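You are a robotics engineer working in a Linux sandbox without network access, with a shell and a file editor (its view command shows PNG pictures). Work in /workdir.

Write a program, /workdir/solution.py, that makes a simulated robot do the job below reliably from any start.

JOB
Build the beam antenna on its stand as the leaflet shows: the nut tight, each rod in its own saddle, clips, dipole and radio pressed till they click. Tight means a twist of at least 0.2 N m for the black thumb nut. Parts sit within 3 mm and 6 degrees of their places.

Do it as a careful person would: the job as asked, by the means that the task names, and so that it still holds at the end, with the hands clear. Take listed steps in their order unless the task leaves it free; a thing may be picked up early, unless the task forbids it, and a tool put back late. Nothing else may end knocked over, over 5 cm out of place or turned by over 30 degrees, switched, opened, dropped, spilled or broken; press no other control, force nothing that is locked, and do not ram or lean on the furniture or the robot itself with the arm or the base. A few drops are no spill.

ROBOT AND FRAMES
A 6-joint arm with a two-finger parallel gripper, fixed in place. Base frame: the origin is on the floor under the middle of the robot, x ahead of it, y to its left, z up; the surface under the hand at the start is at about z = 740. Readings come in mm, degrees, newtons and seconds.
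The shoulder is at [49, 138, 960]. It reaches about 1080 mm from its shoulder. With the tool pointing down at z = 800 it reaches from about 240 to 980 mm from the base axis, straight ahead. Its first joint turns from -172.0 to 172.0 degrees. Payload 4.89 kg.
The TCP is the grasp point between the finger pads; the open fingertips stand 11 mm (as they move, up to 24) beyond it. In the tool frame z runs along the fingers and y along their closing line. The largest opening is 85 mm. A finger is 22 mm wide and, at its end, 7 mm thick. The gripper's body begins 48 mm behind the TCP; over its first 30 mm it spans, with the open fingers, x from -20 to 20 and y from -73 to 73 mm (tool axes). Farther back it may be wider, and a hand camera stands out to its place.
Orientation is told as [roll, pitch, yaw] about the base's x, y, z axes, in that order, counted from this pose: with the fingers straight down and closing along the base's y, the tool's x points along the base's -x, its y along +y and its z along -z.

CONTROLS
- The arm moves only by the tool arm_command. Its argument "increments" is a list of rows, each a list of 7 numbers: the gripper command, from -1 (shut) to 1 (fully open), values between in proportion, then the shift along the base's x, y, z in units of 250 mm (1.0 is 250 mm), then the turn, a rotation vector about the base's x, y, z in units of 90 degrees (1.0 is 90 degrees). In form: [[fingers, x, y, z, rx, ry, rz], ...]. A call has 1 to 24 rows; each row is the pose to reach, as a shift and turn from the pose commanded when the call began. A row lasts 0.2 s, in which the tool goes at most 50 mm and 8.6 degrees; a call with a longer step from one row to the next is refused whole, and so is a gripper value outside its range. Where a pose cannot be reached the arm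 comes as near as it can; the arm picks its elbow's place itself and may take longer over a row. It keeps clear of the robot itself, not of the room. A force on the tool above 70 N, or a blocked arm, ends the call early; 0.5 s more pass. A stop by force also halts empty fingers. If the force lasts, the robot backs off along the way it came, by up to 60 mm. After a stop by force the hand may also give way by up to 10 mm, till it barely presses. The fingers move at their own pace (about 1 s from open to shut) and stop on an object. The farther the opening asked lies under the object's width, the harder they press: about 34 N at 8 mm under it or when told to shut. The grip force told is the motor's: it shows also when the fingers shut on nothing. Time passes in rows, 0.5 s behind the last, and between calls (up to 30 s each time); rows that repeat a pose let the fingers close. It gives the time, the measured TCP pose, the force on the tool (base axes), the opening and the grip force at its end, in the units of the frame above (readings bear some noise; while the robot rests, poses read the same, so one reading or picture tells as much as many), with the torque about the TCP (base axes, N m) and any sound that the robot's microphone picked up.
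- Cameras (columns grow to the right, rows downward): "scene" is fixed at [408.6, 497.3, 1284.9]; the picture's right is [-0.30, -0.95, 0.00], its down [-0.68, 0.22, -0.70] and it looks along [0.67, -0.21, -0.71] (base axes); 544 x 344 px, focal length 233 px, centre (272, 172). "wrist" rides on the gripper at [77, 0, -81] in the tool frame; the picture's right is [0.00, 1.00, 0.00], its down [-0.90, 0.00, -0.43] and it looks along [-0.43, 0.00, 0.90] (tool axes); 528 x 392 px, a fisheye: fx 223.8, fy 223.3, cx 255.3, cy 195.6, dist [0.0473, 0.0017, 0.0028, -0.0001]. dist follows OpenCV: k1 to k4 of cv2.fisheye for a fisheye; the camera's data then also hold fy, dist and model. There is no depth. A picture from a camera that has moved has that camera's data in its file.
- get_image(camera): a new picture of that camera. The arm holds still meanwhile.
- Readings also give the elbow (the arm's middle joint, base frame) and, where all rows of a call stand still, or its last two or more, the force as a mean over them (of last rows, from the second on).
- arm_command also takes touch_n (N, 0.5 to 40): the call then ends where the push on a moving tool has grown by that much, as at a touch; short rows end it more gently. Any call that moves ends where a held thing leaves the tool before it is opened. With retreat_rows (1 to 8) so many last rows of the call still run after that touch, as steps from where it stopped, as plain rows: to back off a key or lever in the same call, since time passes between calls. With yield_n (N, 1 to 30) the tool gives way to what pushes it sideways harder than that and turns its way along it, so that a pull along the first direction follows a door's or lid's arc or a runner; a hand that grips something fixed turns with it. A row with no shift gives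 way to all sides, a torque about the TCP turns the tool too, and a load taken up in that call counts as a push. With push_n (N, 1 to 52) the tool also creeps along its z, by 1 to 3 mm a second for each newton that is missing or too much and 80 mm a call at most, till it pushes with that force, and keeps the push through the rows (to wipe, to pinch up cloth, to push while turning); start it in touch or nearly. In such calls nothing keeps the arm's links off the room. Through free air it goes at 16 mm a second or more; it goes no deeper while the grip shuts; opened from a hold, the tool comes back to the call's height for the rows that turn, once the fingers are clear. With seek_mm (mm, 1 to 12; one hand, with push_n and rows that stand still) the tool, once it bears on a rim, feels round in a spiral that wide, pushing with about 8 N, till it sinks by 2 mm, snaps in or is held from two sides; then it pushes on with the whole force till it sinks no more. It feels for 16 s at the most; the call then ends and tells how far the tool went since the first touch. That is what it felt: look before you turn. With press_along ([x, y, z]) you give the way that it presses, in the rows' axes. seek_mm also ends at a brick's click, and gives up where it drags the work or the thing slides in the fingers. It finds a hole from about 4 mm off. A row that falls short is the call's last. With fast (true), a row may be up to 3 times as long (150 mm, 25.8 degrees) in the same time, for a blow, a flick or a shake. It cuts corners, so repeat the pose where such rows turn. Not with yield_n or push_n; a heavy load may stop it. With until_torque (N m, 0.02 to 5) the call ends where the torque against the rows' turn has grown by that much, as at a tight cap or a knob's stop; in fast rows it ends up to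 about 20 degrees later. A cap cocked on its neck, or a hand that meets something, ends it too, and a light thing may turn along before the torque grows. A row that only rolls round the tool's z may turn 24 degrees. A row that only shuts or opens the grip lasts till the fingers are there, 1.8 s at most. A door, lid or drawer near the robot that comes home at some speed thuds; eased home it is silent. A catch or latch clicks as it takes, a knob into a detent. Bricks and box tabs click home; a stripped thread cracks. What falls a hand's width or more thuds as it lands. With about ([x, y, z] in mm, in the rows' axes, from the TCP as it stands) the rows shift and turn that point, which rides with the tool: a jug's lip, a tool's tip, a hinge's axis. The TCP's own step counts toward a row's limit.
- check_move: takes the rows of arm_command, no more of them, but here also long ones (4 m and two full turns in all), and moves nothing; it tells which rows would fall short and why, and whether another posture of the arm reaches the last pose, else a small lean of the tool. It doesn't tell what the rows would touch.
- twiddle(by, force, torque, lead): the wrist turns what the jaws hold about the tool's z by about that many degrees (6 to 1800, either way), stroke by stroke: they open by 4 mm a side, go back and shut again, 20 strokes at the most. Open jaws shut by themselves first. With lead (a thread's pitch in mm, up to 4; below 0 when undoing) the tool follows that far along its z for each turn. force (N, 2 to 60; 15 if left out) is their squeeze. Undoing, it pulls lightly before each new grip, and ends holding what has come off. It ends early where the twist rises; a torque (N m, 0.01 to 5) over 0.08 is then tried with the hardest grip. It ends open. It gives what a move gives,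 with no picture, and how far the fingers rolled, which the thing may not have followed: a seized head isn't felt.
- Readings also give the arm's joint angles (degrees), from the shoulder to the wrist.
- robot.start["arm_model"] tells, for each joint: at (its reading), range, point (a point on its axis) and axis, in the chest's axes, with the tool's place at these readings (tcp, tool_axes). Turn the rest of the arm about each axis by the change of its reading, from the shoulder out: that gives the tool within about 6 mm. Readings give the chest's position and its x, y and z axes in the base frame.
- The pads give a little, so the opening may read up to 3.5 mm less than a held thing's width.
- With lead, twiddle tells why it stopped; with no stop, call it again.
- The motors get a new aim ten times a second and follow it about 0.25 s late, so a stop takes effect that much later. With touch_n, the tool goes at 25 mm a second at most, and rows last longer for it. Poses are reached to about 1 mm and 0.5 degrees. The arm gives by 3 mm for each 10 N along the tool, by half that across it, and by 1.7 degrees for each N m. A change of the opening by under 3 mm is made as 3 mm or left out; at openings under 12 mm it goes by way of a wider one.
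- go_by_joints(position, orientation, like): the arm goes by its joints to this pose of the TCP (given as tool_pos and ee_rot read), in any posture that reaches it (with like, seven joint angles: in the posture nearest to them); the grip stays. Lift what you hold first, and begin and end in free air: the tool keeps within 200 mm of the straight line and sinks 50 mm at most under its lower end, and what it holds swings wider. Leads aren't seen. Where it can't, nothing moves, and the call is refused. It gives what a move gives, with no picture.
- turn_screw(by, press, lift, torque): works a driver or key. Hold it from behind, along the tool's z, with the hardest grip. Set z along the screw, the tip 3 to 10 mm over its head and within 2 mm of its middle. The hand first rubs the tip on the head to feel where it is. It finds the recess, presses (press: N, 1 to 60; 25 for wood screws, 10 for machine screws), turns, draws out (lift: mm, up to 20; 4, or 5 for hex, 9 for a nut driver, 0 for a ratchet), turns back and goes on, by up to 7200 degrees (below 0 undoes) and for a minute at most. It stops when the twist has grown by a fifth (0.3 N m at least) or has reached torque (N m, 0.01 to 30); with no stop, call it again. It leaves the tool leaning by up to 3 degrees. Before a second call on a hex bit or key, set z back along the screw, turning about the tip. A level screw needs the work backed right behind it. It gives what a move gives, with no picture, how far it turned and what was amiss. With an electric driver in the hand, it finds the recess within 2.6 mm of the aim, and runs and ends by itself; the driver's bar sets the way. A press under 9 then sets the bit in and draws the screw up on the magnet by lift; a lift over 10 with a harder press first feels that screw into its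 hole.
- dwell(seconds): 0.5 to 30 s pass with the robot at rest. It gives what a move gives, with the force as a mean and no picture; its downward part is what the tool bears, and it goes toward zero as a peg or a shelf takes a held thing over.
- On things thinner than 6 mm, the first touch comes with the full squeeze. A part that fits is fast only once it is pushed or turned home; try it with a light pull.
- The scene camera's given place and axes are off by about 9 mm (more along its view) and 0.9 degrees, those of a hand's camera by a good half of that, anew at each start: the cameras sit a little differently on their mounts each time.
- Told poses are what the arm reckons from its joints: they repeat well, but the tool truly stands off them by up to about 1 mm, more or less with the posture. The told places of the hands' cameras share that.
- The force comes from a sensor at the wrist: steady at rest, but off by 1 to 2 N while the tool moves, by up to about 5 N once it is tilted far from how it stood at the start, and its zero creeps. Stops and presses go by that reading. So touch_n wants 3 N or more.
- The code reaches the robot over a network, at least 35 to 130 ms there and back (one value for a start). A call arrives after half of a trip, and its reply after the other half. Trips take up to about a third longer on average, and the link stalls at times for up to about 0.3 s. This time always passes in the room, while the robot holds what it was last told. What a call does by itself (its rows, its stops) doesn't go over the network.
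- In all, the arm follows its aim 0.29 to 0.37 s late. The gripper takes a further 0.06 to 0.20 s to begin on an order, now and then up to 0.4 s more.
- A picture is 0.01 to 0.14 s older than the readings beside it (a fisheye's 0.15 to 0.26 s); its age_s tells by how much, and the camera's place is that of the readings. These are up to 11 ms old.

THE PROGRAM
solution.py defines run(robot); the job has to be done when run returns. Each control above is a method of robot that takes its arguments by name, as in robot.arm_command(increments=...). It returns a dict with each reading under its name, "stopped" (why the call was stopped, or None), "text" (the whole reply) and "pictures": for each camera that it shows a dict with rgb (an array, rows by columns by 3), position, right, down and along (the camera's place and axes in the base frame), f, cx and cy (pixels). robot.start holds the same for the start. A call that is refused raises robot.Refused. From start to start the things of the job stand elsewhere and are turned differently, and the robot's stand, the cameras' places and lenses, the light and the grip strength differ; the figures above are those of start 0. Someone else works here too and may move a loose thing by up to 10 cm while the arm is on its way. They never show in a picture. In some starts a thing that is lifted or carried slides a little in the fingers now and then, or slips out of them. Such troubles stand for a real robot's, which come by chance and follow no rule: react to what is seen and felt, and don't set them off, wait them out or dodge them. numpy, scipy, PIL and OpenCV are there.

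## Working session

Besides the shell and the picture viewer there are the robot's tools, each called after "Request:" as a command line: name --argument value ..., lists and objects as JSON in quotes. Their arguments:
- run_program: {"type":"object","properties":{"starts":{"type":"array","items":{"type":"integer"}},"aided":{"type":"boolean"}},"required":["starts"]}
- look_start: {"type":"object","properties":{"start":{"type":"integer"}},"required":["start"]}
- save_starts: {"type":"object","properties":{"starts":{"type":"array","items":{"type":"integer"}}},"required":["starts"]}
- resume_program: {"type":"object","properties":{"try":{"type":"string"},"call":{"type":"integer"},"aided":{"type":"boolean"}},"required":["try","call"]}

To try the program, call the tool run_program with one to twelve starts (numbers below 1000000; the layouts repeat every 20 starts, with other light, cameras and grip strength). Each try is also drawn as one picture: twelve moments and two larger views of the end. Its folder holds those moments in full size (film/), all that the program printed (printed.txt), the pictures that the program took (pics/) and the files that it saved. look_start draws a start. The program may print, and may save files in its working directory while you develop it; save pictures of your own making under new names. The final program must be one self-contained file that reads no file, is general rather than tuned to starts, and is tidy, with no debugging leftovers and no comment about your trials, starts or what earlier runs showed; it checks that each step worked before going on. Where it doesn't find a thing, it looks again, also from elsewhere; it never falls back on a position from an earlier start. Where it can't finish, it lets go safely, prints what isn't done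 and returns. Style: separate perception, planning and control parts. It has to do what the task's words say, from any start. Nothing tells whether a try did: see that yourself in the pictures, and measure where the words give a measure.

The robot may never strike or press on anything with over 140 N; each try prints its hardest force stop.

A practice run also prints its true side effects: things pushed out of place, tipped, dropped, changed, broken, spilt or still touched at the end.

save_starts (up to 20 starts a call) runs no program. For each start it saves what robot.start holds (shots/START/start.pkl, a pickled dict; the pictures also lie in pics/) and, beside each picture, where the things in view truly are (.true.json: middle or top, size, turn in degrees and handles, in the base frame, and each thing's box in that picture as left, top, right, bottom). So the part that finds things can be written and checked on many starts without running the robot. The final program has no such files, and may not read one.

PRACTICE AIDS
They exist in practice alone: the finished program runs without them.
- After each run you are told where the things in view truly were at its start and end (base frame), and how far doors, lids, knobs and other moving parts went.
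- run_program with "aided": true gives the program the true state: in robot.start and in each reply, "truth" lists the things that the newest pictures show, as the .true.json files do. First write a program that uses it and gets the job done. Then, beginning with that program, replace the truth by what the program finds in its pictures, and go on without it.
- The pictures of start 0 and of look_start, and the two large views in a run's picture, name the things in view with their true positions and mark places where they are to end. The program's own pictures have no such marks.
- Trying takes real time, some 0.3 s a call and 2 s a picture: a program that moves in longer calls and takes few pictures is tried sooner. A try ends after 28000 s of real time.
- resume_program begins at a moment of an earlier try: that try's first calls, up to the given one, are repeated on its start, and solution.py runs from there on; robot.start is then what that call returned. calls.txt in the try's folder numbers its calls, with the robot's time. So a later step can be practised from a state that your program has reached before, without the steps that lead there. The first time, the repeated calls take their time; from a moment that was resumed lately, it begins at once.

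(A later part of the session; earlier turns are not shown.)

```bash
cd /workdir && cat src/00_head.py src/10_geometry.py src/20_shapes.py
```

```text
"""Builds the beam antenna on its stand, as the leaflet shows."""

import itertools
import math
from dataclasses import dataclass
from functools import lru_cache

import cv2
import numpy as np
from scipy import ndimage
from scipy.spatial import cKDTree
from scipy.spatial.transform import Rotation

# ----------------------------------------------------------------------------
# Geometry: rigid poses are 4x4 matrices; lengths in mm, angles in degrees.
# ----------------------------------------------------------------------------

UP = np.array([0.0, 0.0, 1.0])


def turn(x=0.0, y=0.0, z=0.0):
    """The pose that turns by the rotation vector (x, y, z)."""
    pose = np.eye(4)
    pose[:3, :3] = cv2.Rodrigues(np.radians([x, y, z]))[0]
    return pose


def shift(x=0.0, y=0.0, z=0.0):
    pose = np.eye(4)
    pose[:3, 3] = x, y, z
    return pose


def twist(step):
    """The pose of a 6-vector: a shift, then a rotation vector."""
    return shift(*step[:3]) @ turn(*step[3:])


def untwist(pose):
    return np.r_[pose[:3, 3], Rotation.from_matrix(pose[:3, :3]).as_rotvec(degrees=True)]


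def inverse(pose):
    result = np.eye(4)
    result[:3, :3] = pose[:3, :3].T
    result[:3, 3] = -pose[:3, :3].T @ pose[:3, 3]
    return result


def apply(pose, points):
    return np.asarray(points, float) @ pose[:3, :3].T + pose[:3, 3]


def upright(x, y, z, yaw=0.0):
    return shift(x, y, z) @ turn(z=yaw)


def raised(pose, height):
    return shift(z=height) @ pose


def yaw_of(pose):
    return math.degrees(math.atan2(pose[1, 0], pose[0, 0]))


def wrap(angle, period=360.0):
    return (angle + period / 2) % period - period / 2


def unit(vectors):
    vectors = np.asarray(vectors, float)
    return vectors / np.maximum(np.linalg.norm(vectors, axis=-1, keepdims=True), 1e-9)


def distance(a, b):
    return float(np.linalg.norm(a[:3, 3] - b[:3, 3]))


def angle_between(a, b):
    return math.degrees(math.acos(np.clip(np.dot(unit(a), unit(b)), -1.0, 1.0)))


class Solid:
    """A prism along its own z with a rounded rectangle for its section.

    `look` names the colour by which its outline is found in pictures;
    without one it only hides things and stands in the way.
    """

    def __init__(self, pose, half, radius=0.0, look=None):
        self.pose, self.half = pose, np.asarray(half, float)
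        self.radius, self.look = radius, look

    def moved(self, pose):
        return Solid(pose @ self.pose, self.half, self.radius, self.look)

    def gap(self, points):
        """Signed distance of points from the surface."""
        local = np.abs((points - self.pose[:3, 3]) @ self.pose[:3, :3]) - self.half
        flat = local[..., :2] + self.radius
        side = (np.linalg.norm(np.maximum(flat, 0), axis=-1)
                + np.minimum(flat.max(-1), 0) - self.radius)
        cap = local[..., 2]
        return (np.hypot(np.maximum(side, 0), np.maximum(cap, 0))
                + np.minimum(np.maximum(side, cap), 0))

    def blocks(self, eye, points, grow=0.0):
        """Which of the sight lines from eye to points pass through it."""
        start = (eye - self.pose[:3, 3]) @ self.pose[:3, :3]
        way = (points - eye) @ self.pose[:3, :3]
        way = np.where(np.abs(way) < 1e-9, 1e-9, way)
        half = self.half + grow
        if half.min() <= 0:
            return np.zeros(len(points), bool)
        one, other = (-half - start) / way, (half - start) / way
        enter = np.maximum(np.minimum(one, other).max(1), 0.0)
        leave = np.minimum(np.maximum(one, other).min(1), 1.0)
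        if self.radius > 0:
            reach = np.linalg.norm(self.half[:2] - self.radius) + self.radius + grow
            a = (way[:, :2] ** 2).sum(1)
            b = way[:, :2] @ start[:2]
            root = b * b - a * (start[:2] @ start[:2] - reach ** 2)
            span = np.sqrt(np.maximum(root, 0))
            enter, leave = np.maximum(enter, (-b - span) / a), np.minimum(leave, (-b + span) / a)
        return enter < leave

    def section(self, step):
        """Points round the section, with their outward normals."""
        core = self.half[:2] - self.radius
        points, normals = [], []
        for quarter, signs in enumerate(((1, 1), (-1, 1), (-1, -1), (1, -1))):
            normal = np.array([(1, 0), (0, 1), (-1, 0), (0, -1)][quarter], float)
            along = np.array([-normal[1], normal[0]])
            length = abs(along @ core)
            for share in spaced(2 * length, step):
                points.append(normal * self.half[:2] + along * length * (2 * share - 1))
                normals.append(normal)
            for share in spaced(self.radius * math.pi / 2, step):
                angle = (quarter + share) * math.pi / 2
                normals.append(np.array([math.cos(angle), math.sin(angle)]))
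                points.append(core * signs + self.radius * normals[-1])
        return np.reshape(points, (-1, 2)), np.reshape(normals, (-1, 2))

    def skin(self, step):
        """Points spread over the surface."""
        ring = self.section(step)[0]
        corner = self.half[:2] - 0.3 * self.radius
        ring = np.vstack([ring, corner * [(1, 1), (-1, 1), (-1, -1), (1, -1)]])
        levels = np.linspace(-self.half[2], self.half[2], 2 + int(2 * self.half[2] / step))
        points = [np.c_[ring, np.full(len(ring), z)] for z in levels]
        for scale in spaced(self.half[:2].min(), step):
            points += [np.c_[ring * scale, np.full(len(ring), z)] for z in levels[[0, -1]]]
        return apply(self.pose, np.vstack(points))

    def contour(self, eye, step):
        """Its outline as seen from eye: points, tangents and outward directions."""
        eye = (eye - self.pose[:3, 3]) @ self.pose[:3, :3]
        ring, normals = self.section(step)
        facing = ((eye[:2] - ring) * normals).sum(1) > 0
        points, tangents, outs = [], [], []
        for cap in (1, -1):
            on = facing != (cap * eye[2] > self.half[2])
            zero = np.zeros(on.sum())
            points.append(np.c_[ring[on], zero + cap * self.half[2]])
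            tangents.append(np.c_[-normals[on, 1], normals[on, 0], zero])
            outs.append(np.c_[normals[on], zero + cap])
        levels = self.half[2] * (2 * spaced(2 * self.half[2], step) - 1)
        for signs in np.array(((1, 1), (-1, 1), (-1, -1), (1, -1))):
            centre = (self.half[:2] - self.radius) * signs
            sight = eye[:2] - centre
            spread = math.acos(min(self.radius / max(np.linalg.norm(sight), 1e-9), 1.0))
            for angle in math.atan2(sight[1], sight[0]) + np.array([-spread, spread]):
                normal = np.array([math.cos(angle), math.sin(angle)])
                if spread > 0 and (normal * signs > 0).all():
                    foot = np.tile(centre + self.radius * normal, (len(levels), 1))
                    points.append(np.c_[foot, levels])
                    tangents.append(np.tile(UP, (len(levels), 1)))
                    outs.append(np.tile(np.r_[normal, 0.0], (len(levels), 1)))
        axes = self.pose[:3, :3].T
        return apply(self.pose, np.vstack(points)), np.vstack(tangents) @ axes, np.vstack(outs) @ axes


def spaced(length, step):
    """Shares of a length that stand about a step apart."""
    count = int(round(length / step))
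    return (np.arange(count) + 0.5) / max(count, 1)


def block(x, y, z, radius=0.0, look=None):
    """A box from its ranges along x, y and z."""
    low, high = np.sort([x, y, z], axis=1).T
    return Solid(shift(*(low + high) / 2), (high - low) / 2, radius, look)


def post(x, y, z, radius, look=None):
    """An upright cylinder at (x, y) over the range z."""
    return block((x - radius, x + radius), (y - radius, y + radius), z, radius, look)


def bar(y, z, radius, look=None):
    """A cylinder that lies along y, over the range y, at height z."""
    return post(0, 0, y, radius, look).moved(shift(z=z) @ turn(x=-90))


def placed(solids, pose):
    return [solid.moved(pose) for solid in solids]


# ----------------------------------------------------------------------------
# The kit and the hand. A part's origin is the middle of its underside (a
# rod's: the middle of its axis); x runs along the boom, towards its short rods.
# ----------------------------------------------------------------------------

BENCH_Z = 740.0
HEAD_Z = 55.0                # the stand's head, which bears the boom
STUD_Z = 78.5
PIN_X = 19.0
BAR_Z = 15.0                 # heights on the boom
GROOVE_Z = 18.0
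SADDLE_Z = 24.0
PAD_X, PAD_Z = -95.0, 17.0
SADDLE_X = {"red": -150.0, "yellow": -40.0, "green": 42.0, "blue": 96.0, "purple": 150.0}
ROD_LENGTH = {"red": 168.0, "yellow": 146.0, "green": 138.0, "blue": 130.0, "purple": 122.0}
ROD_REST_Z = 19.5            # a rod's axis over the bench, on the rod rest
HOLDER_Z = 17.0              # the radio's holder
DIPOLE_Z = 20.0
FULL_OPENING = 85.0


@dataclass(frozen=True, eq=False)
class Kind:
    """What a part looks like and how it may lie."""
    name: str
    solids: list
    look: str                # the colour by which it is first spotted
    period: float            # it is the same after this turn about z; 0 if it is round
    rests: tuple             # its poses over the bench as it may lie there
    proof: float = 0.8       # so much of its outline must be seen to believe in it


def disc(x, z, radius, look):
    return post(x, 0, (z - 0.01, z + 0.01), radius, look)


def boom_solids():
    solids = [block((-168, 168), (-10, 10), (0, BAR_Z)),
              block((PAD_X - 17, PAD_X + 17), (-10, 10), (BAR_Z, PAD_Z)),
              disc(0, BAR_Z, 3.3, "dark"), disc(PIN_X, BAR_Z, 2.7, "dark")]
    for x in SADDLE_X.values():
        solids.append(block((x - 4, x + 4), (-10, 10), (BAR_Z, GROOVE_Z), look="dark"))
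        for side in (1, -1):
            solids += [block((x + 3.4 * side, x + 14 * side), (-10, 10), (BAR_Z, SADDLE_Z), look="dark"),
                       post(x + 9 * side, 0, (SADDLE_Z, SADDLE_Z + 5), 2, "dark")]
    return solids + [post(PAD_X + 10 * side, 0, (PAD_Z, PAD_Z + 7), 2.5) for side in (1, -1)]


def rod_kind(colour):
    half = ROD_LENGTH[colour] / 2 - 0.5
    solids = [bar((-half, half), 0, 2.9, colour), bar((12.6, 26), 0, 5.8, colour),
              bar((-26, -12.6), 0, 5.8, colour)]
    return Kind(colour + " rod", solids, colour, 180, (shift(z=ROD_REST_Z), shift(z=6.0)))


FLAT = (shift(),)
STAND = Kind("stand", [block((-44.7, 44.7), (-39.7, 39.7), (2.4, 5.6), 2, "dark"), post(0, 0, (5, 51), 10),
                       block((-25.8, 25.8), (-11.8, 11.8), (51, HEAD_Z + 0.3), look="dark"),
                       post(0, 0, (HEAD_Z, STUD_Z), 3)], "dark", 180, FLAT)
BOOM = Kind("boom", boom_solids(), "dark", 360, FLAT)
NUT = Kind("nut", [post(0, 0, (3.7, 14.2), 13.8, "dark"), post(0, 0, (0, 3.7), 9)], "dark", 0, FLAT, 0.85)
RODS = {colour: rod_kind(colour) for colour in SADDLE_X}
CLIP = Kind("clip", [block((-13.8, 13.8), (-7.85, 7.85), (0.5, 13), 2, "orange")], "orange", 180, FLAT, 0.65)
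DIPOLE = Kind("dipole", [block((-16.9, 16.9), (-13.9, 13.9), (0, DIPOLE_Z), 3, "plain"),
                         bar((14, 77.6), 11.3, 2.4, "brass"), bar((-77.6, -14), 11.3, 2.4, "brass"),
                         disc(0, DIPOLE_Z + 0.3, 5.3, "brass")], "brass", 180, FLAT, 0.62)
RADIO = Kind("radio", [post(0, 0, (0.8, 41.2), 9.8, "teal"), post(0, 0, (-9, 0.8), 2.7)], "teal", 0,
             (shift(z=HOLDER_Z),))
ROD_REST = [block((-85, 85), (-50, 50), (0, 10)), block((-85, 85), (39, 47), (0, 21)),
            block((-85, 85), (-47, -39), (0, 21))]
HOLDER = [post(0, 0, (0, HOLDER_Z), 29)]

# The leaflet's order, with each part's seat on the boom.
SEATS = ([(BOOM, shift()), (NUT, shift(z=BAR_Z))]
         + [(RODS[colour], shift(x, 0, GROOVE_Z + 3)) for colour, x in SADDLE_X.items()]
         + [(CLIP, shift(x, 0, SADDLE_Z)) for x in SADDLE_X.values()]
         + [(DIPOLE, shift(PAD_X, 0, PAD_Z)), (RADIO, shift(PAD_X, 0, PAD_Z + DIPOLE_Z))])


def finger_length(opening):
    """How far the fingertips stand beyond the TCP; they swing back as they open."""
    return float(np.interp(opening, (0, 17, 30, 50, 70, 85), (24.6, 24.1, 23.3, 20.6, 15.9, 11.0)))


def hand_solids(opening, with_camera=True):
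    """The hand in the tool frame."""
    tip, inner = finger_length(opening), opening / 2
    solids = [block((-20, 20), (-73, 73), (-78, -48)), post(0, 0, (-260, -72), 41)]
    for side in (1, -1):
        solids += [block((-11, 11), (side * inner, side * (inner + 7)), (tip - 38, tip)),
                   block((-8, 8), (side * (inner + 7), side * (inner + 15)), (tip - 38, tip - 4)),
                   block((-19, 19), (side * (inner + 3), side * (inner + 20)), (-48, tip - 36)),
                   block((-15, 15), (side * (inner + 15), side * min(inner + 42, 73)), (-48, tip - 41))]
    if with_camera:
        solids += [block((40, 100), (-25, 25), (-125, -68)), block((-64, -35), (-25, 25), (-140, -78))]
    return solids
```

```bash
cd /workdir && cat src/30_camera.py src/40_finder.py
```

```text
# ----------------------------------------------------------------------------
# Perception: the hand camera and the fitting of shapes to its pictures.
# ----------------------------------------------------------------------------

class Mount:
    """Where the hand camera sits: as the robot tells it, and the fitted correction."""

    def __init__(self):
        self.error = np.zeros(6)
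        self._told = []

    def tool(self, camera, reading):
        """The tool's pose that goes with a told camera pose, free of one reading's noise."""
        self._told.append(inverse(reading) @ camera)
        first = self._told[0]
        mean = np.mean([untwist(inverse(first) @ told) for told in self._told], axis=0)
        return camera @ inverse(first @ twist(mean))


def told_camera_pose(picture):
    pose = shift(*picture["position"])
    axes = np.array([picture["right"], picture["down"], picture["along"]], float).T
    left, _, right = np.linalg.svd(axes)
    pose[:3, :3] = left @ right
    return pose


class View:
    """One picture of the hand camera, with the hand as it stood."""

    def __init__(self, picture, mount, tool, opening):
        self.rgb = np.asarray(picture["rgb"], np.float32)
        self.mount, self.opening = mount, opening
        self.told = told_camera_pose(picture)
        self.tool = mount.tool(self.told, tool)
        self.focal = np.array([picture["f"], picture.get("fy", picture["f"])], float)
        self.centre = np.array([picture["cx"], picture["cy"]], float)
        self.lens = np.r_[1.0, picture["dist"]][::-1]
        self.covers = placed(hand_solids(opening, with_camera=False), tool)
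        self.white = self._white()

    def _white(self):
        """The colour of the grey bench, scaled to a mean of one."""
        rows, columns = self.rgb.shape[:2]
        pixels = self.rgb[rows // 6:rows // 2 + 30:3, columns // 5:-columns // 5:3].reshape(-1, 3)
        level = pixels.mean(1)
        tint = pixels / np.maximum(level, 1.0)[:, None]
        grey = (level > 45) & (level < 235) & (tint[:, 0] - tint[:, 2] < 0.22) & (np.ptp(tint, axis=1) < 0.4)
        return np.median(tint[grey], axis=0) if grey.sum() > 200 else np.ones(3, np.float32)

    def camera(self, error=None):
        return self.told @ twist(self.mount.error if error is None else error)

    @property
    def eye(self):
        return self.camera()[:3, 3]

    def project(self, points, error=None):
        camera = self.camera(error)
        local = (points - camera[:3, 3]) @ camera[:3, :3]
        off = np.maximum(np.hypot(local[..., 0], local[..., 1]), 1e-9)
        angle = np.arctan2(off, local[..., 2])
        scale = angle * np.polyval(self.lens, angle ** 2) / off
        return self.centre + self.focal * local[..., :2] * scale[..., None]

    def ray(self, pixels):
        flat = (np.asarray(pixels, float) - self.centre) / self.focal
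        bent = np.maximum(np.linalg.norm(flat, axis=-1, keepdims=True), 1e-9)
        angle = bent
        for _ in range(8):
            angle = bent / np.polyval(self.lens, angle ** 2)
        local = np.concatenate([flat * np.sin(angle) / bent, np.cos(angle)], axis=-1)
        return local @ self.camera()[:3, :3].T

    def framed(self, pixels, margin=6):
        rows, columns = self.rgb.shape[:2]
        inside = (pixels > margin).all(-1) & (pixels < np.array([columns, rows]) - margin).all(-1)
        return inside & (np.linalg.norm(pixels - self.centre, axis=-1) < 1.08 * self.focal[0])

    def shows(self, points, others=(), margin=1.5):
        """Which points lie in the picture with neither the hand nor other solids before them."""
        seen = self.framed(self.project(points))
        for solid in [*self.covers, *others]:
            seen &= ~solid.blocks(self.eye, points, margin)
        return seen

    def sample(self, pixels, smooth=cv2.INTER_CUBIC):
        """White-balanced colours at a 2-D array of pixel positions."""
        pixels = pixels.astype(np.float32)
        return cv2.remap(self.rgb, pixels[..., 0], pixels[..., 1], smooth,
                         borderMode=cv2.BORDER_REPLICATE) / self.white


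# Across the outline of a thing, this mix of red, green and blue falls outwards.
EDGE_MIX = {
    "dark": (-0.3, -0.5, -0.2),
    "orange": (1.0, -0.5, -0.5),
    "red": (1.0, -0.8, -0.2),
    "yellow": (0.4, 0.6, -1.0),
    "green": (-0.8, 1.0, -0.2),
    "blue": (-0.7, -0.3, 1.0),
    "purple": (0.3, -1.0, 0.7),
    "teal": (-1.0, 0.5, 0.5),
    "brass": (0.6, 0.4, -1.0),
    "plain": (0.3, 0.5, 0.2),
}
EDGE_STEP = 0.5


class Outline:
    """A shape's visible outline in one view, and the edges found across it."""

    def __init__(self, view, solids, pose, reach, others=()):
        self.view = view
        self.points, tangents, outs, self.looks = self._visible(solids, pose, others)
        self.count = len(self.points)
        if not self.count:
            return
        world = apply(pose, self.points)
        self.pixels = view.project(world)
        along = unit(view.project(world + 0.2 * tangents @ pose[:3, :3].T) - self.pixels)
        normals = np.c_[-along[:, 1], along[:, 0]]
        outward = view.project(world + 0.2 * outs @ pose[:3, :3].T) - self.pixels
        self.normals = normals * np.where((normals * outward).sum(1) < 0, -1, 1)[:, None]
        self._scan(along, reach)

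    def _visible(self, solids, pose, others):
        eye = apply(inverse(pose), self.view.eye)
        step = max(1.2, np.linalg.norm(eye) / 110)
        pieces = [(solid.look, *solid.contour(eye, step)) for solid in solids if solid.look]
        looks = np.concatenate([[piece[0]] * len(piece[1]) for piece in pieces])
        points, tangents, outs = (np.vstack([piece[k] for piece in pieces]) for k in (1, 2, 3))
        sight = unit(points - eye)
        aside = unit(np.cross(sight, tangents))
        aside *= np.sign((aside * outs).sum(1))[:, None]
        beside = points + 0.6 * step * aside
        seen = self.view.shows(apply(pose, points), others)
        seen &= np.linalg.norm(np.cross(sight, tangents), axis=1) > 0.3
        for solid in solids:
            seen &= ~solid.blocks(eye, points - 0.8 * sight, -0.2)
            alike = looks == solid.look
            seen[alike] &= ~solid.blocks(eye, (beside + 150 * sight)[alike])
        return points[seen], tangents[seen], outs[seen], looks[seen]

    def _scan(self, along, reach):
        """Measures how steeply each point's colour falls along its normal."""
        self.offsets = np.arange(-reach - 3, reach + 3 + EDGE_STEP / 2, EDGE_STEP)
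        line = self.pixels[:, None] + self.offsets[None, :, None] * self.normals[:, None]
        colours = sum(self.view.sample(line + side * along[:, None]) for side in (-0.8, 0, 0.8)) / 3
        signal = np.einsum("nkc,nc->nk", colours, np.array([EDGE_MIX[look] for look in self.looks]))
        fall = -ndimage.gaussian_filter1d(signal, 0.7 / EDGE_STEP, axis=1, order=1, mode="nearest")
        plain = self.looks == "plain"
        fall[plain] = np.abs(fall[plain])
        level = ndimage.uniform_filter1d(colours.mean(2), 7, axis=1, mode="nearest")
        self.fall = fall / EDGE_STEP
        self.strength = np.clip(self.fall / (0.09 * level + 3.0), 0, None)

    def support(self, moves):
        """How well edges bear out the outline when its points move so far along their normals."""
        index = np.rint((moves - self.offsets[0]) / EDGE_STEP).astype(int)
        found = np.tanh(self.strength)[np.arange(self.count), np.clip(index, 0, len(self.offsets) - 1)]
        return (found * (index >= 0) * (index < len(self.offsets))).sum(-1)

    def edges(self, reach):
        """For each point, the offset of the best edge within reach and how sure it is."""
        left, middle, right = self.fall[:, :-2], self.fall[:, 1:-1], self.fall[:, 2:]
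        offsets, strength = self.offsets[1:-1], self.strength[:, 1:-1]
        peak = (middle >= left) & (middle > right) & (np.abs(offsets) <= reach)
        best = np.argmax(peak * strength * np.exp(-(offsets / reach) ** 2), axis=1)
        pick = np.arange(self.count), best
        bend = np.minimum(left[pick] - 2 * middle[pick] + right[pick], -1e-6)
        found = offsets[best] + EDGE_STEP * np.clip(0.5 * (left[pick] - right[pick]) / bend, -1, 1)
        return found, peak[pick] * np.clip((strength[pick] - 0.3) / 0.7, 0, 1)

    def across(self, pose, error=None):
        """How far another pose or mount error moves the points along their normals."""
        return ((self.view.project(apply(pose, self.points), error) - self.pixels) * self.normals).sum(1)

    def slopes(self, pose):
        moves = [self.across(pose @ twist(0.05 * axis)) for axis in np.eye(6)]
        return (moves - self.across(pose)).T / 0.05

    def mount_slopes(self, pose):
        moves = [self.across(pose, self.view.mount.error + 0.05 * axis) for axis in np.eye(6)]
        return (moves - self.across(pose)).T / 0.05


@dataclass
class Fit:
    pose: np.ndarray
    share: float
    count: int

    def good(self, share=0.5, count=15):
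        return self.share >= share and self.count >= count


def edge_weights(found, sure, tolerance):
    return sure / (1 + (found / tolerance) ** 2) ** 2


def search_pose(views, solids, pose, spans, others=()):
    """Tries a grid of poses; spans gives the half range of each of the six freedoms."""
    outlines = [o for o in (Outline(view, solids, pose, 14, others) for view in views) if o.count]
    if not outlines:
        return pose
    slopes = [outline.slopes(pose) for outline in outlines]
    pixels_per_unit = np.maximum(np.percentile(np.abs(np.vstack(slopes)), 90, axis=0), 1e-3)
    axes = [np.linspace(-span, span, 1 + 2 * min(math.ceil(span * rate), 8))
            for span, rate in zip(spans, pixels_per_unit)]
    steps = np.stack(np.meshgrid(*axes, indexing="ij"), -1).reshape(-1, 6)
    scores = sum(outline.support(steps @ slope.T) for outline, slope in zip(outlines, slopes))
    return pose @ twist(steps[np.argmax(scores)])


def refine_pose(views, solids, pose, freedom, others=(), anchor=None):
    """Fits a shape to the edges; freedom is the spread allowed about the anchor's six axes."""
    anchor = pose if anchor is None else anchor
    stiffness = 1 / np.maximum(freedom, 1e-3) ** 2
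    share, count = 0.0, 0
    for reach in (3.0, 2.5, 2.0, 1.5, 1.5):
        outlines = [o for o in (Outline(view, solids, pose, reach, others) for view in views) if o.count]
        if not outlines:
            return Fit(pose, 0.0, 0)
        found, sure = np.hstack([outline.edges(reach) for outline in outlines])
        slopes = np.vstack([outline.slopes(pose) for outline in outlines])
        slopes = np.c_[slopes, np.ones(len(slopes))]
        prior, off = np.r_[stiffness, 1 / 0.3 ** 2], np.r_[untwist(inverse(anchor) @ pose), 0.0]
        step = np.zeros(7)
        for _ in range(4):
            weights = edge_weights(found - slopes @ step, sure, reach / 2) / 0.7 ** 2
            step = np.linalg.solve((slopes.T * weights) @ slopes + np.diag(prior),
                                   (slopes.T * weights) @ found - prior * off)
        pose = pose @ twist(step[:6])
        share, count = float(np.mean(sure * (np.abs(found - slopes @ step) < 0.9))), len(found)
    return Fit(pose, share, count)


# ----------------------------------------------------------------------------
# Perception: finding parts on the bench and in the hand.
# ----------------------------------------------------------------------------

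# Hue (degrees), its tolerance, and the least saturation.
COLOURS = {
    "red": (0, 11, 0.35),
    "orange": (20, 9, 0.52),
    "yellow": (44, 8, 0.45),
    "brass": (44, 10, 0.22),
    "green": (130, 24, 0.16),
    "teal": (176, 16, 0.30),
    "blue": (223, 18, 0.28),
    "purple": (277, 24, 0.20),
}
LYING = np.array([20.0, 20.0, 0.3, 0.0, 0.0, 20.0])


def colour_score(colours, look):
    """From 0 to 1: how well white-balanced colours (rows, columns, 3) match a look."""
    hue, saturation, value = cv2.split(cv2.cvtColor(np.clip(colours, 0, None).astype(np.float32),
                                                    cv2.COLOR_RGB2HSV))
    middle, tolerance, low = COLOURS[look]
    return (np.clip(2.0 - 1.5 * np.abs(wrap(hue - middle)) / tolerance, 0, 1)
            * np.clip((saturation - low) / 0.12 + 0.5, 0, 1) * (value > 22))


class Plan:
    """A view laid flat on level planes round a point; columns run along x, rows along y."""

    def __init__(self, view, middle, radius, cell):
        self.view, self.cell = view, cell
        steps = np.arange(-radius, radius + cell / 2, cell)
        self.xy = np.stack(np.meshgrid(middle[0] + steps, middle[1] + steps), -1)
        self._clear = self._clear_pixels()

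    def _clear_pixels(self):
        rows, columns = self.view.rgb.shape[:2]
        pixels = np.stack(np.meshgrid(np.arange(1.5, columns, 4), np.arange(1.5, rows, 4)), -1)
        far = self.view.eye + 400 * self.view.ray(pixels.reshape(-1, 2))
        clear = self.view.shows(far).reshape(pixels.shape[:2]).astype(np.uint8)
        return cv2.resize(clear, (columns, rows), interpolation=cv2.INTER_NEAREST)

    def layer(self, z):
        """The colours on the plane at height z, and where they are to be trusted."""
        points = np.dstack([self.xy, np.full(self.xy.shape[:2], z)])
        pixels = self.view.project(points).astype(np.float32)
        seen = cv2.remap(self._clear, pixels[..., 0], pixels[..., 1], cv2.INTER_NEAREST) > 0
        seen &= unit(self.view.eye - points)[..., 2] > 0.5
        return self.view.sample(pixels, cv2.INTER_LINEAR), seen

    def score(self, z, look):
        """From 0 to 1 where the plane at height z shows a look; NaN where it isn't seen."""
        colours, seen = self.layer(z)
        if look != "dark":
            return np.where(seen, colour_score(colours, look), np.nan)
        level = colours.max(2)
        coarse = cv2.resize(level, None, fx=self.cell / 8, fy=self.cell / 8, interpolation=cv2.INTER_AREA)
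        ground = ndimage.gaussian_filter(ndimage.percentile_filter(coarse, 65, size=17), 2)
        ground = cv2.resize(ground, level.shape[::-1], interpolation=cv2.INTER_LINEAR)
        grey = np.ptp(colours, axis=2) < 0.3 * level + 6
        return np.where(seen, np.clip((0.85 - level / (ground + 1)) / 0.3, 0, 1) * grey, np.nan)

    def bare(self):
        """1 where the bench shows plain and grey, 0 where it doesn't; NaN where it isn't seen."""
        colours, seen = self.layer(BENCH_Z)
        level = colours.mean(2) + 10
        smooth = ndimage.gaussian_gradient_magnitude(np.log(level), 1.0) < 0.035
        grey = ndimage.uniform_filter(np.ptp(colours, axis=2) / level, 3) < 0.2
        return np.where(seen, smooth & grey, np.nan)


def footprint(solids, look, cell):
    """Points inside the coloured parts of a shape seen from above, and in a band round them."""
    points = np.vstack([solid.skin(cell) for solid in solids if solid.look == look])
    points = points[points[:, 2] < points[:, 2].min() + 45]
    size = int(np.linalg.norm(points[:, :2], axis=1).max() / cell + 12 / cell)
    mask = np.zeros((2 * size + 1, 2 * size + 1), bool)
    index = np.rint(points[:, :2] / cell).astype(int) + size
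    mask[index[:, 1], index[:, 0]] = True
    mask = ndimage.binary_closing(mask)
    away = ndimage.distance_transform_edt(~mask) * cell
    band = (away > 2.5) & (away < 8)
    return mask.astype(np.float32), band.astype(np.float32), np.percentile(points[:, 2], (15, 85))


def spot(plan, kind, rest, count):
    """Rough poses where a kind's footprint best matches its colour, the best first."""
    inside, band, heights = footprint(placed(kind.solids, rest), kind.look, plan.cell)
    score = np.mean([plan.score(BENCH_Z + z, kind.look) for z in heights], axis=0)
    score = np.nan_to_num(score - 0.4).astype(np.float32)
    template = inside / inside.sum() - band / band.sum()
    size = len(template) // 2
    turns = math.ceil(math.radians(kind.period) * size / 2.5)
    best, best_yaw = np.full(score.shape, -1.0, np.float32), np.zeros(score.shape)
    for yaw in np.linspace(0, kind.period, max(turns, 1), endpoint=False):
        turned = cv2.warpAffine(template, cv2.getRotationMatrix2D((size, size), -yaw, 1), template.shape)
        match = cv2.filter2D(score, -1, turned, borderType=cv2.BORDER_CONSTANT)
        best_yaw[match > best] = yaw
        best = np.maximum(best, match)
    peaks = np.argwhere((best == ndimage.maximum_filter(best, int(18 / plan.cell))) & (best > 0.22))
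    peaks = sorted(map(tuple, peaks), key=lambda peak: -best[peak])[:count]
    return [upright(*plan.xy[peak], BENCH_Z, best_yaw[peak]) @ rest for peak in peaks]


def freedom_of(kind, freedom):
    """Takes the meaningless turn away from a round part's freedoms."""
    return np.asarray(freedom, float) * [1, 1, 1, 1, 1, kind.period > 0]


def colour_share(view, kind, pose, others=()):
    """How much of what the view shows of a shape has its colour."""
    if kind.look not in COLOURS:
        return 1.0
    outline = Outline(view, kind.solids, pose, 1, others)
    if not outline.count or not (outline.looks == kind.look).any():
        return 0.0
    inner = (outline.pixels - 1.5 * outline.normals)[outline.looks == kind.look]
    return float(np.mean(colour_score(view.sample(inner[None]), kind.look) > 0.3))


def seen_share(view, kind, pose, others=()):
    points = np.vstack([solid.skin(6) for solid in kind.solids if solid.look])
    return float(np.mean(view.shows(apply(pose, points), others, 0.0)))


def fit_lying(views, kind, pose, others=(), freedom=LYING):
    """Fits a part that lies within a few millimetres of a pose."""
    size = max(np.linalg.norm(solid.pose[:2, 3]) + solid.half.max() for solid in kind.solids)
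    spans = freedom_of(kind, (5, 5, 0, 0, 0, math.degrees(3.5 / size)))
    start = search_pose(views, kind.solids, pose, spans, others)
    return refine_pose(views, kind.solids, start, freedom_of(kind, freedom), others)


def find(view, kind, middle, radius, others=(), count=4, freedom=LYING):
    """All things of a kind that the view shows round a point, the surest first."""
    cell = max(1.0, (view.eye[2] - BENCH_Z) / 200) * (2 if kind in (BOOM, STAND) else 1)
    plan = Plan(view, middle, radius, cell)
    fits = []
    for rest in kind.rests:
        for rough in spot(plan, kind, rest, count):
            fit = fit_lying([view], kind, rough, others, freedom)
            if (fit.good(0.55) and seen_share(view, kind, fit.pose, others) > 0.45
                    and colour_share(view, kind, fit.pose, others) > 0.5):
                fits.append(fit)
    return sorted(fits, key=lambda fit: -fit.share)
```

```bash
cd /workdir && cat src/42_calibrate.py src/44_scene.py src/50_reach.py
```

```text
# ----------------------------------------------------------------------------
# Perception: the stand, which also serves to find how the camera is mounted.
# ----------------------------------------------------------------------------

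ANY_HEIGHT = np.array([20.0, 20.0, 10.0, 0.0, 0.0, 20.0])


def find_stand(view, middle, radius):
    """The stand's pose as one view shows it, whatever the mount's error; else None."""
    fits = [fit for fit in find(view, STAND, middle, radius, count=3, freedom=ANY_HEIGHT) if fit.good(0.75)]
    return fits[0].pose if fits else None


def fit_mount(views, poses):
    """Fits the mount's error and the stand together; poses are the stand's as each view shows it."""
    mount = views[0].mount
    stand = upright(*np.mean([pose[:2, 3] for pose in poses], axis=0), BENCH_Z, yaw_of(poses[0]))
    poses = [pose @ turn(z=180 * round((yaw_of(stand) - yaw_of(pose)) / 180)) for pose in poses]
    prior = 1 / np.array([50, 50, 1e-3, 1e-3, 1e-3, 50, 10, 10, 15, 1.5, 1.5, 1.5, 0.3]) ** 2
    for reach in (2.0, 2.5, 1.5, 1.5):
        outlines = [Outline(view, STAND.solids, pose, reach) for view, pose in zip(views, poses)]
        found, sure = np.hstack([outline.edges(reach) for outline in outlines])
        weights, bias = edge_weights(found, sure, reach / 2), 0.0
        for _ in range(4):
            misses = found - bias - np.hstack([outline.across(stand) for outline in outlines])
            slopes = np.vstack([np.c_[o.slopes(stand), o.mount_slopes(stand), np.ones(o.count)]
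                                for o in outlines])
            step = np.linalg.solve((slopes.T * weights) @ slopes + np.diag(prior),
                                   (slopes.T * weights) @ misses - prior * np.r_[np.zeros(6), mount.error, bias])
            stand, mount.error, bias = stand @ twist(step[:6]), mount.error + step[6:12], bias + step[12]
        poses = [stand] * len(views)
    return Fit(stand, float(np.mean(sure * (np.abs(misses) < 0.9))), len(found))


def pin_glint(views, stand):
    """How much the place of the locating pin stands out from the stand's dark head."""
    points = apply(stand, post(PIN_X, 0, (HEAD_Z + 2, HEAD_Z + 7), 2).skin(1))
    glint = 0.0
    for view in views:
        if view.shows(points, placed(STAND.solids[-1:], stand)).all():
            levels = view.sample(view.project(points)[None])[0].mean(1)
            glint += levels.std() / (levels.mean() + 10)
    return glint


def toward_pin(views, stand):
    """The stand's pose with its x towards the locating pin."""
    return max(stand, stand @ turn(z=180), key=lambda pose: pin_glint(views, pose))


# ----------------------------------------------------------------------------
# Perception: what is known about the bench.
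# ----------------------------------------------------------------------------

@dataclass(eq=False)
class Part:
    kind: Kind
    seat: np.ndarray         # its place on the boom
    pose: np.ndarray = None  # None while its place isn't known
    mounted: bool = False


def lookalikes(kind, pose):
    """The poses in which a part looks just the same."""
    period = kind.period or 30
    return [pose @ turn(z=yaw) for yaw in np.arange(0, 360, period)]


def nearest_lookalike(kind, pose, like):
    spin = yaw_of(like) - yaw_of(pose)
    return pose @ turn(z=spin - wrap(spin, kind.period) if kind.period else spin)


class Scene:
    """The stand, the parts and what else stands on the bench."""

    MAP_CELL = 4.0

    def __init__(self):
        self.stand = None
        self.parts = [Part(kind, seat) for kind, seat in SEATS]
        self.boom = self.parts[0]
        self.fixtures = {}
        self.mirages = []
        self.overviews = []

    def goal(self, part):
        """Where a part is to end."""
        base = self.boom.pose if self.boom.mounted else self.stand @ shift(z=HEAD_Z)
        return base @ part.seat

    def things(self, without=()):
        """(solids, pose) of all that is known to stand about."""
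        return ([(STAND.solids, self.stand), *self.fixtures.values()]
                + [(part.kind.solids, part.pose) for part in self.parts
                   if part.pose is not None and part not in without])

    def screens(self, without, point, radius=120.0):
        """The solids round a point that may hide a part there."""
        solids = [solid for shape, pose in self.things(without) for solid in placed(shape, pose)]
        return [solid for solid in solids if solid.gap(point) < radius]

    def missing(self):
        return [part for part in self.parts if part.pose is None]

    def _vacant(self, kind, pose):
        """Whether no known thing, and nothing mistaken before, takes up this place."""
        core = apply(pose, kind.solids[0].pose[:3, 3])
        taken = [(STAND.solids, self.stand)] + [(p.kind.solids, p.pose) for p in self.parts if p.pose is not None]
        return (all(solid.gap(core) > 5 for shape, at in taken for solid in placed(shape, at))
                and all(other is not kind or distance(pose, at) > 10 for other, at in self.mirages))

    def forget_loose_parts(self):
        self.overviews = []
        for part in self.parts:
            if not part.mounted:
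                part.pose = None

    def search(self, views):
        """Looks in these views for the parts whose places aren't known."""
        for kind in sorted({part.kind for part in self.missing()}, key=lambda kind: kind in (NUT, DIPOLE)):
            for view in views:
                wanted = [part for part in self.missing() if part.kind is kind]
                for part, pose in zip(wanted, self._sightings(view, kind) if wanted else ()):
                    part.pose = pose
        self._note_fixtures()

    def _sightings(self, view, kind):
        """Poses at which a view shows a thing of this kind, and the other overviews agree."""
        fits = []
        for fit in find(view, kind, view.tool[:2, 3], 360, count=10 if kind in (CLIP, NUT) else 3):
            if fit.good(kind.proof - 0.15) and self._vacant(kind, fit.pose):
                screens = self.screens((), fit.pose[:3, 3])
                witnesses = [other for other in self.overviews if other is view or (
                    unit(other.eye - fit.pose[:3, 3])[2] > 0.65 and seen_share(other, kind, fit.pose, screens) > 0.7)]
                if len(witnesses) > 1:
                    fits.append(refine_pose(witnesses, kind.solids, fit.pose, freedom_of(kind, LYING), screens))
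        for fit in sorted(fits, key=lambda fit: -fit.share):
            if fit.good(kind.proof - 0.1) and self._vacant(kind, fit.pose):
                yield fit.pose

    def _note_fixtures(self):
        """The rod rest and the radio's holder are known by the parts that lie on them."""
        rods = [part.pose for part in self.parts if part.kind in RODS.values() and part.pose is not None
                and not part.mounted and part.pose[2, 3] > BENCH_Z + ROD_REST_Z - 4]
        if len(rods) == len(RODS):
            middle = np.mean([pose[:2, 3] for pose in rods], axis=0)
            self.fixtures["rest"] = ROD_REST, upright(*middle, BENCH_Z, yaw_of(rods[0]))
        radio = self.parts[-1]
        if radio.pose is not None and not radio.mounted and radio.pose[2, 3] > BENCH_Z + HOLDER_Z - 3:
            self.fixtures["holder"] = HOLDER, upright(*radio.pose[:2, 3], BENCH_Z)

    def refit(self, view, part):
        """Makes sure that a loose part lies about where it was; notes its exact place."""
        screens = self.screens([part], part.pose[:3, 3])
        fit = fit_lying([view], part.kind, part.pose, screens)
        if not fit.good(0.6) or colour_share(view, part.kind, fit.pose, screens) < 0.5:
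            return False
        part.pose = fit.pose
        return True

    def free_bench(self):
        """A map of the bench: its cells' places, and how far each is from anything but bare bench."""
        plans = [Plan(view, self.stand[:2, 3], 700, self.MAP_CELL) for view in self.overviews]
        votes = np.array([plan.bare() for plan in plans])
        bare = np.nansum(votes, axis=0) > 0.6 * np.maximum(np.isfinite(votes).sum(0), 1)
        patches = ndimage.label(ndimage.binary_opening(bare, iterations=3))[0]
        bench = patches == np.argmax(np.bincount(patches.ravel())[1:]) + 1
        return plans[0].xy, ndimage.distance_transform_edt(bench) * self.MAP_CELL


SNUG = np.array([1.5, 0.3, 0.7, 0.3, 2.0, 0.5])
SLID = np.array([6.0, 0.4, 4.0, 0.3, 12.0, 0.5])


def fit_held(view, kind, held):
    """Fits a part between the fingers; held and the fit's pose are in the tool frame."""
    pads = shift(z=finger_length(view.opening) - 6)
    shape = inverse(pads) @ held
    solids, start = placed(kind.solids, shape), view.tool @ pads
    fit = refine_pose([view], solids, start, SNUG)
    if not fit.good(0.8):
        moved = search_pose([view], solids, start, (7, 0, 5, 0, 12, 0))
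        slid = refine_pose([view], solids, moved, SLID, anchor=start)
        fit = slid if slid.share > fit.share + 0.1 else fit
    return Fit(inverse(view.tool) @ fit.pose @ shape, fit.share, fit.count)


# ----------------------------------------------------------------------------
# Planning: where the hand can go.
# ----------------------------------------------------------------------------

DOWN = turn(y=180)           # the tool's axes with the fingers straight down


def hand_at(x, y, z, yaw=0.0):
    return upright(x, y, z, yaw) @ DOWN


def near(a, b, length, angle):
    off = untwist(inverse(a) @ b)
    return np.linalg.norm(off[:3]) <= length and np.linalg.norm(off[3:]) <= angle


class Reach:
    """The limits that the arm's length and its wrist set to the hand."""

    def __init__(self, start):
        model = start["arm_model"]
        points = np.array(model["point"]) + start["chest position"]
        across = np.array(model["axis"][1])
        flat = points - np.outer((points - points[0]) @ across, across)
        self.shoulder = points[0]
        self.side = (points[6] - points[0]) @ across
        self.length = np.linalg.norm(flat[3] - flat[1]) + np.linalg.norm(flat[4] - flat[3])
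        self.link = abs((points[6] - points[5]) @ unit(model["axis"][5]))
        self.hand = abs((np.array(model["tcp"]) + start["chest position"] - points[5]) @ unit(model["axis"][6]))
        self.roll_limit = model["range"][6][1]

    def posture(self, pose):
        """The first joint's angle, the wrist's roll, and how far the arm is stretched (1 at most)."""
        wrist = pose[:3, 3] - self.hand * pose[:3, 2] - self.shoulder
        swing = math.atan2(wrist[1], wrist[0]) - math.asin(min(self.side / math.hypot(*wrist[:2]), 1.0))
        across = np.array([-math.sin(swing), math.cos(swing), 0.0])
        link = unit(np.cross(pose[:3, 2], across))
        roll = math.atan2(-pose[:3, 0] @ np.cross(pose[:3, 2], link), -pose[:3, 0] @ link)
        stretch = np.linalg.norm(wrist - self.link * link - self.side * across) / self.length
        return math.degrees(swing), math.degrees(roll), stretch

    def allows(self, pose):
        _, roll, stretch = self.posture(pose)
        return abs(roll) < self.roll_limit - 12 and 0.35 < stretch < 0.992

    def line(self, start, end, step, turn_step):
        """Poses along a straight line after start; the hand turns the way that the wrist can."""
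        (swing, roll, _), (end_swing, end_roll, _) = self.posture(start), self.posture(end)
        guess = (end_swing - end_roll) - (swing - roll)
        spin = guess + wrap(heading(end) - heading(start) - guess)
        lean = untwist(inverse(start) @ turn(z=-spin) @ end)[3:]
        count = math.ceil(max(distance(start, end) / step, math.hypot(spin, *lean) / turn_step, 1))
        poses = []
        for share in np.arange(1, count + 1) / count:
            poses.append(turn(z=share * spin) @ start @ turn(*share * lean))
            poses[-1][:3, 3] = start[:3, 3] + share * (end - start)[:3, 3]
        return poses


def heading(tool):
    """The hand's yaw, told by its closing line, which always stays about level."""
    return math.degrees(math.atan2(-tool[0, 1], tool[1, 1]))
```

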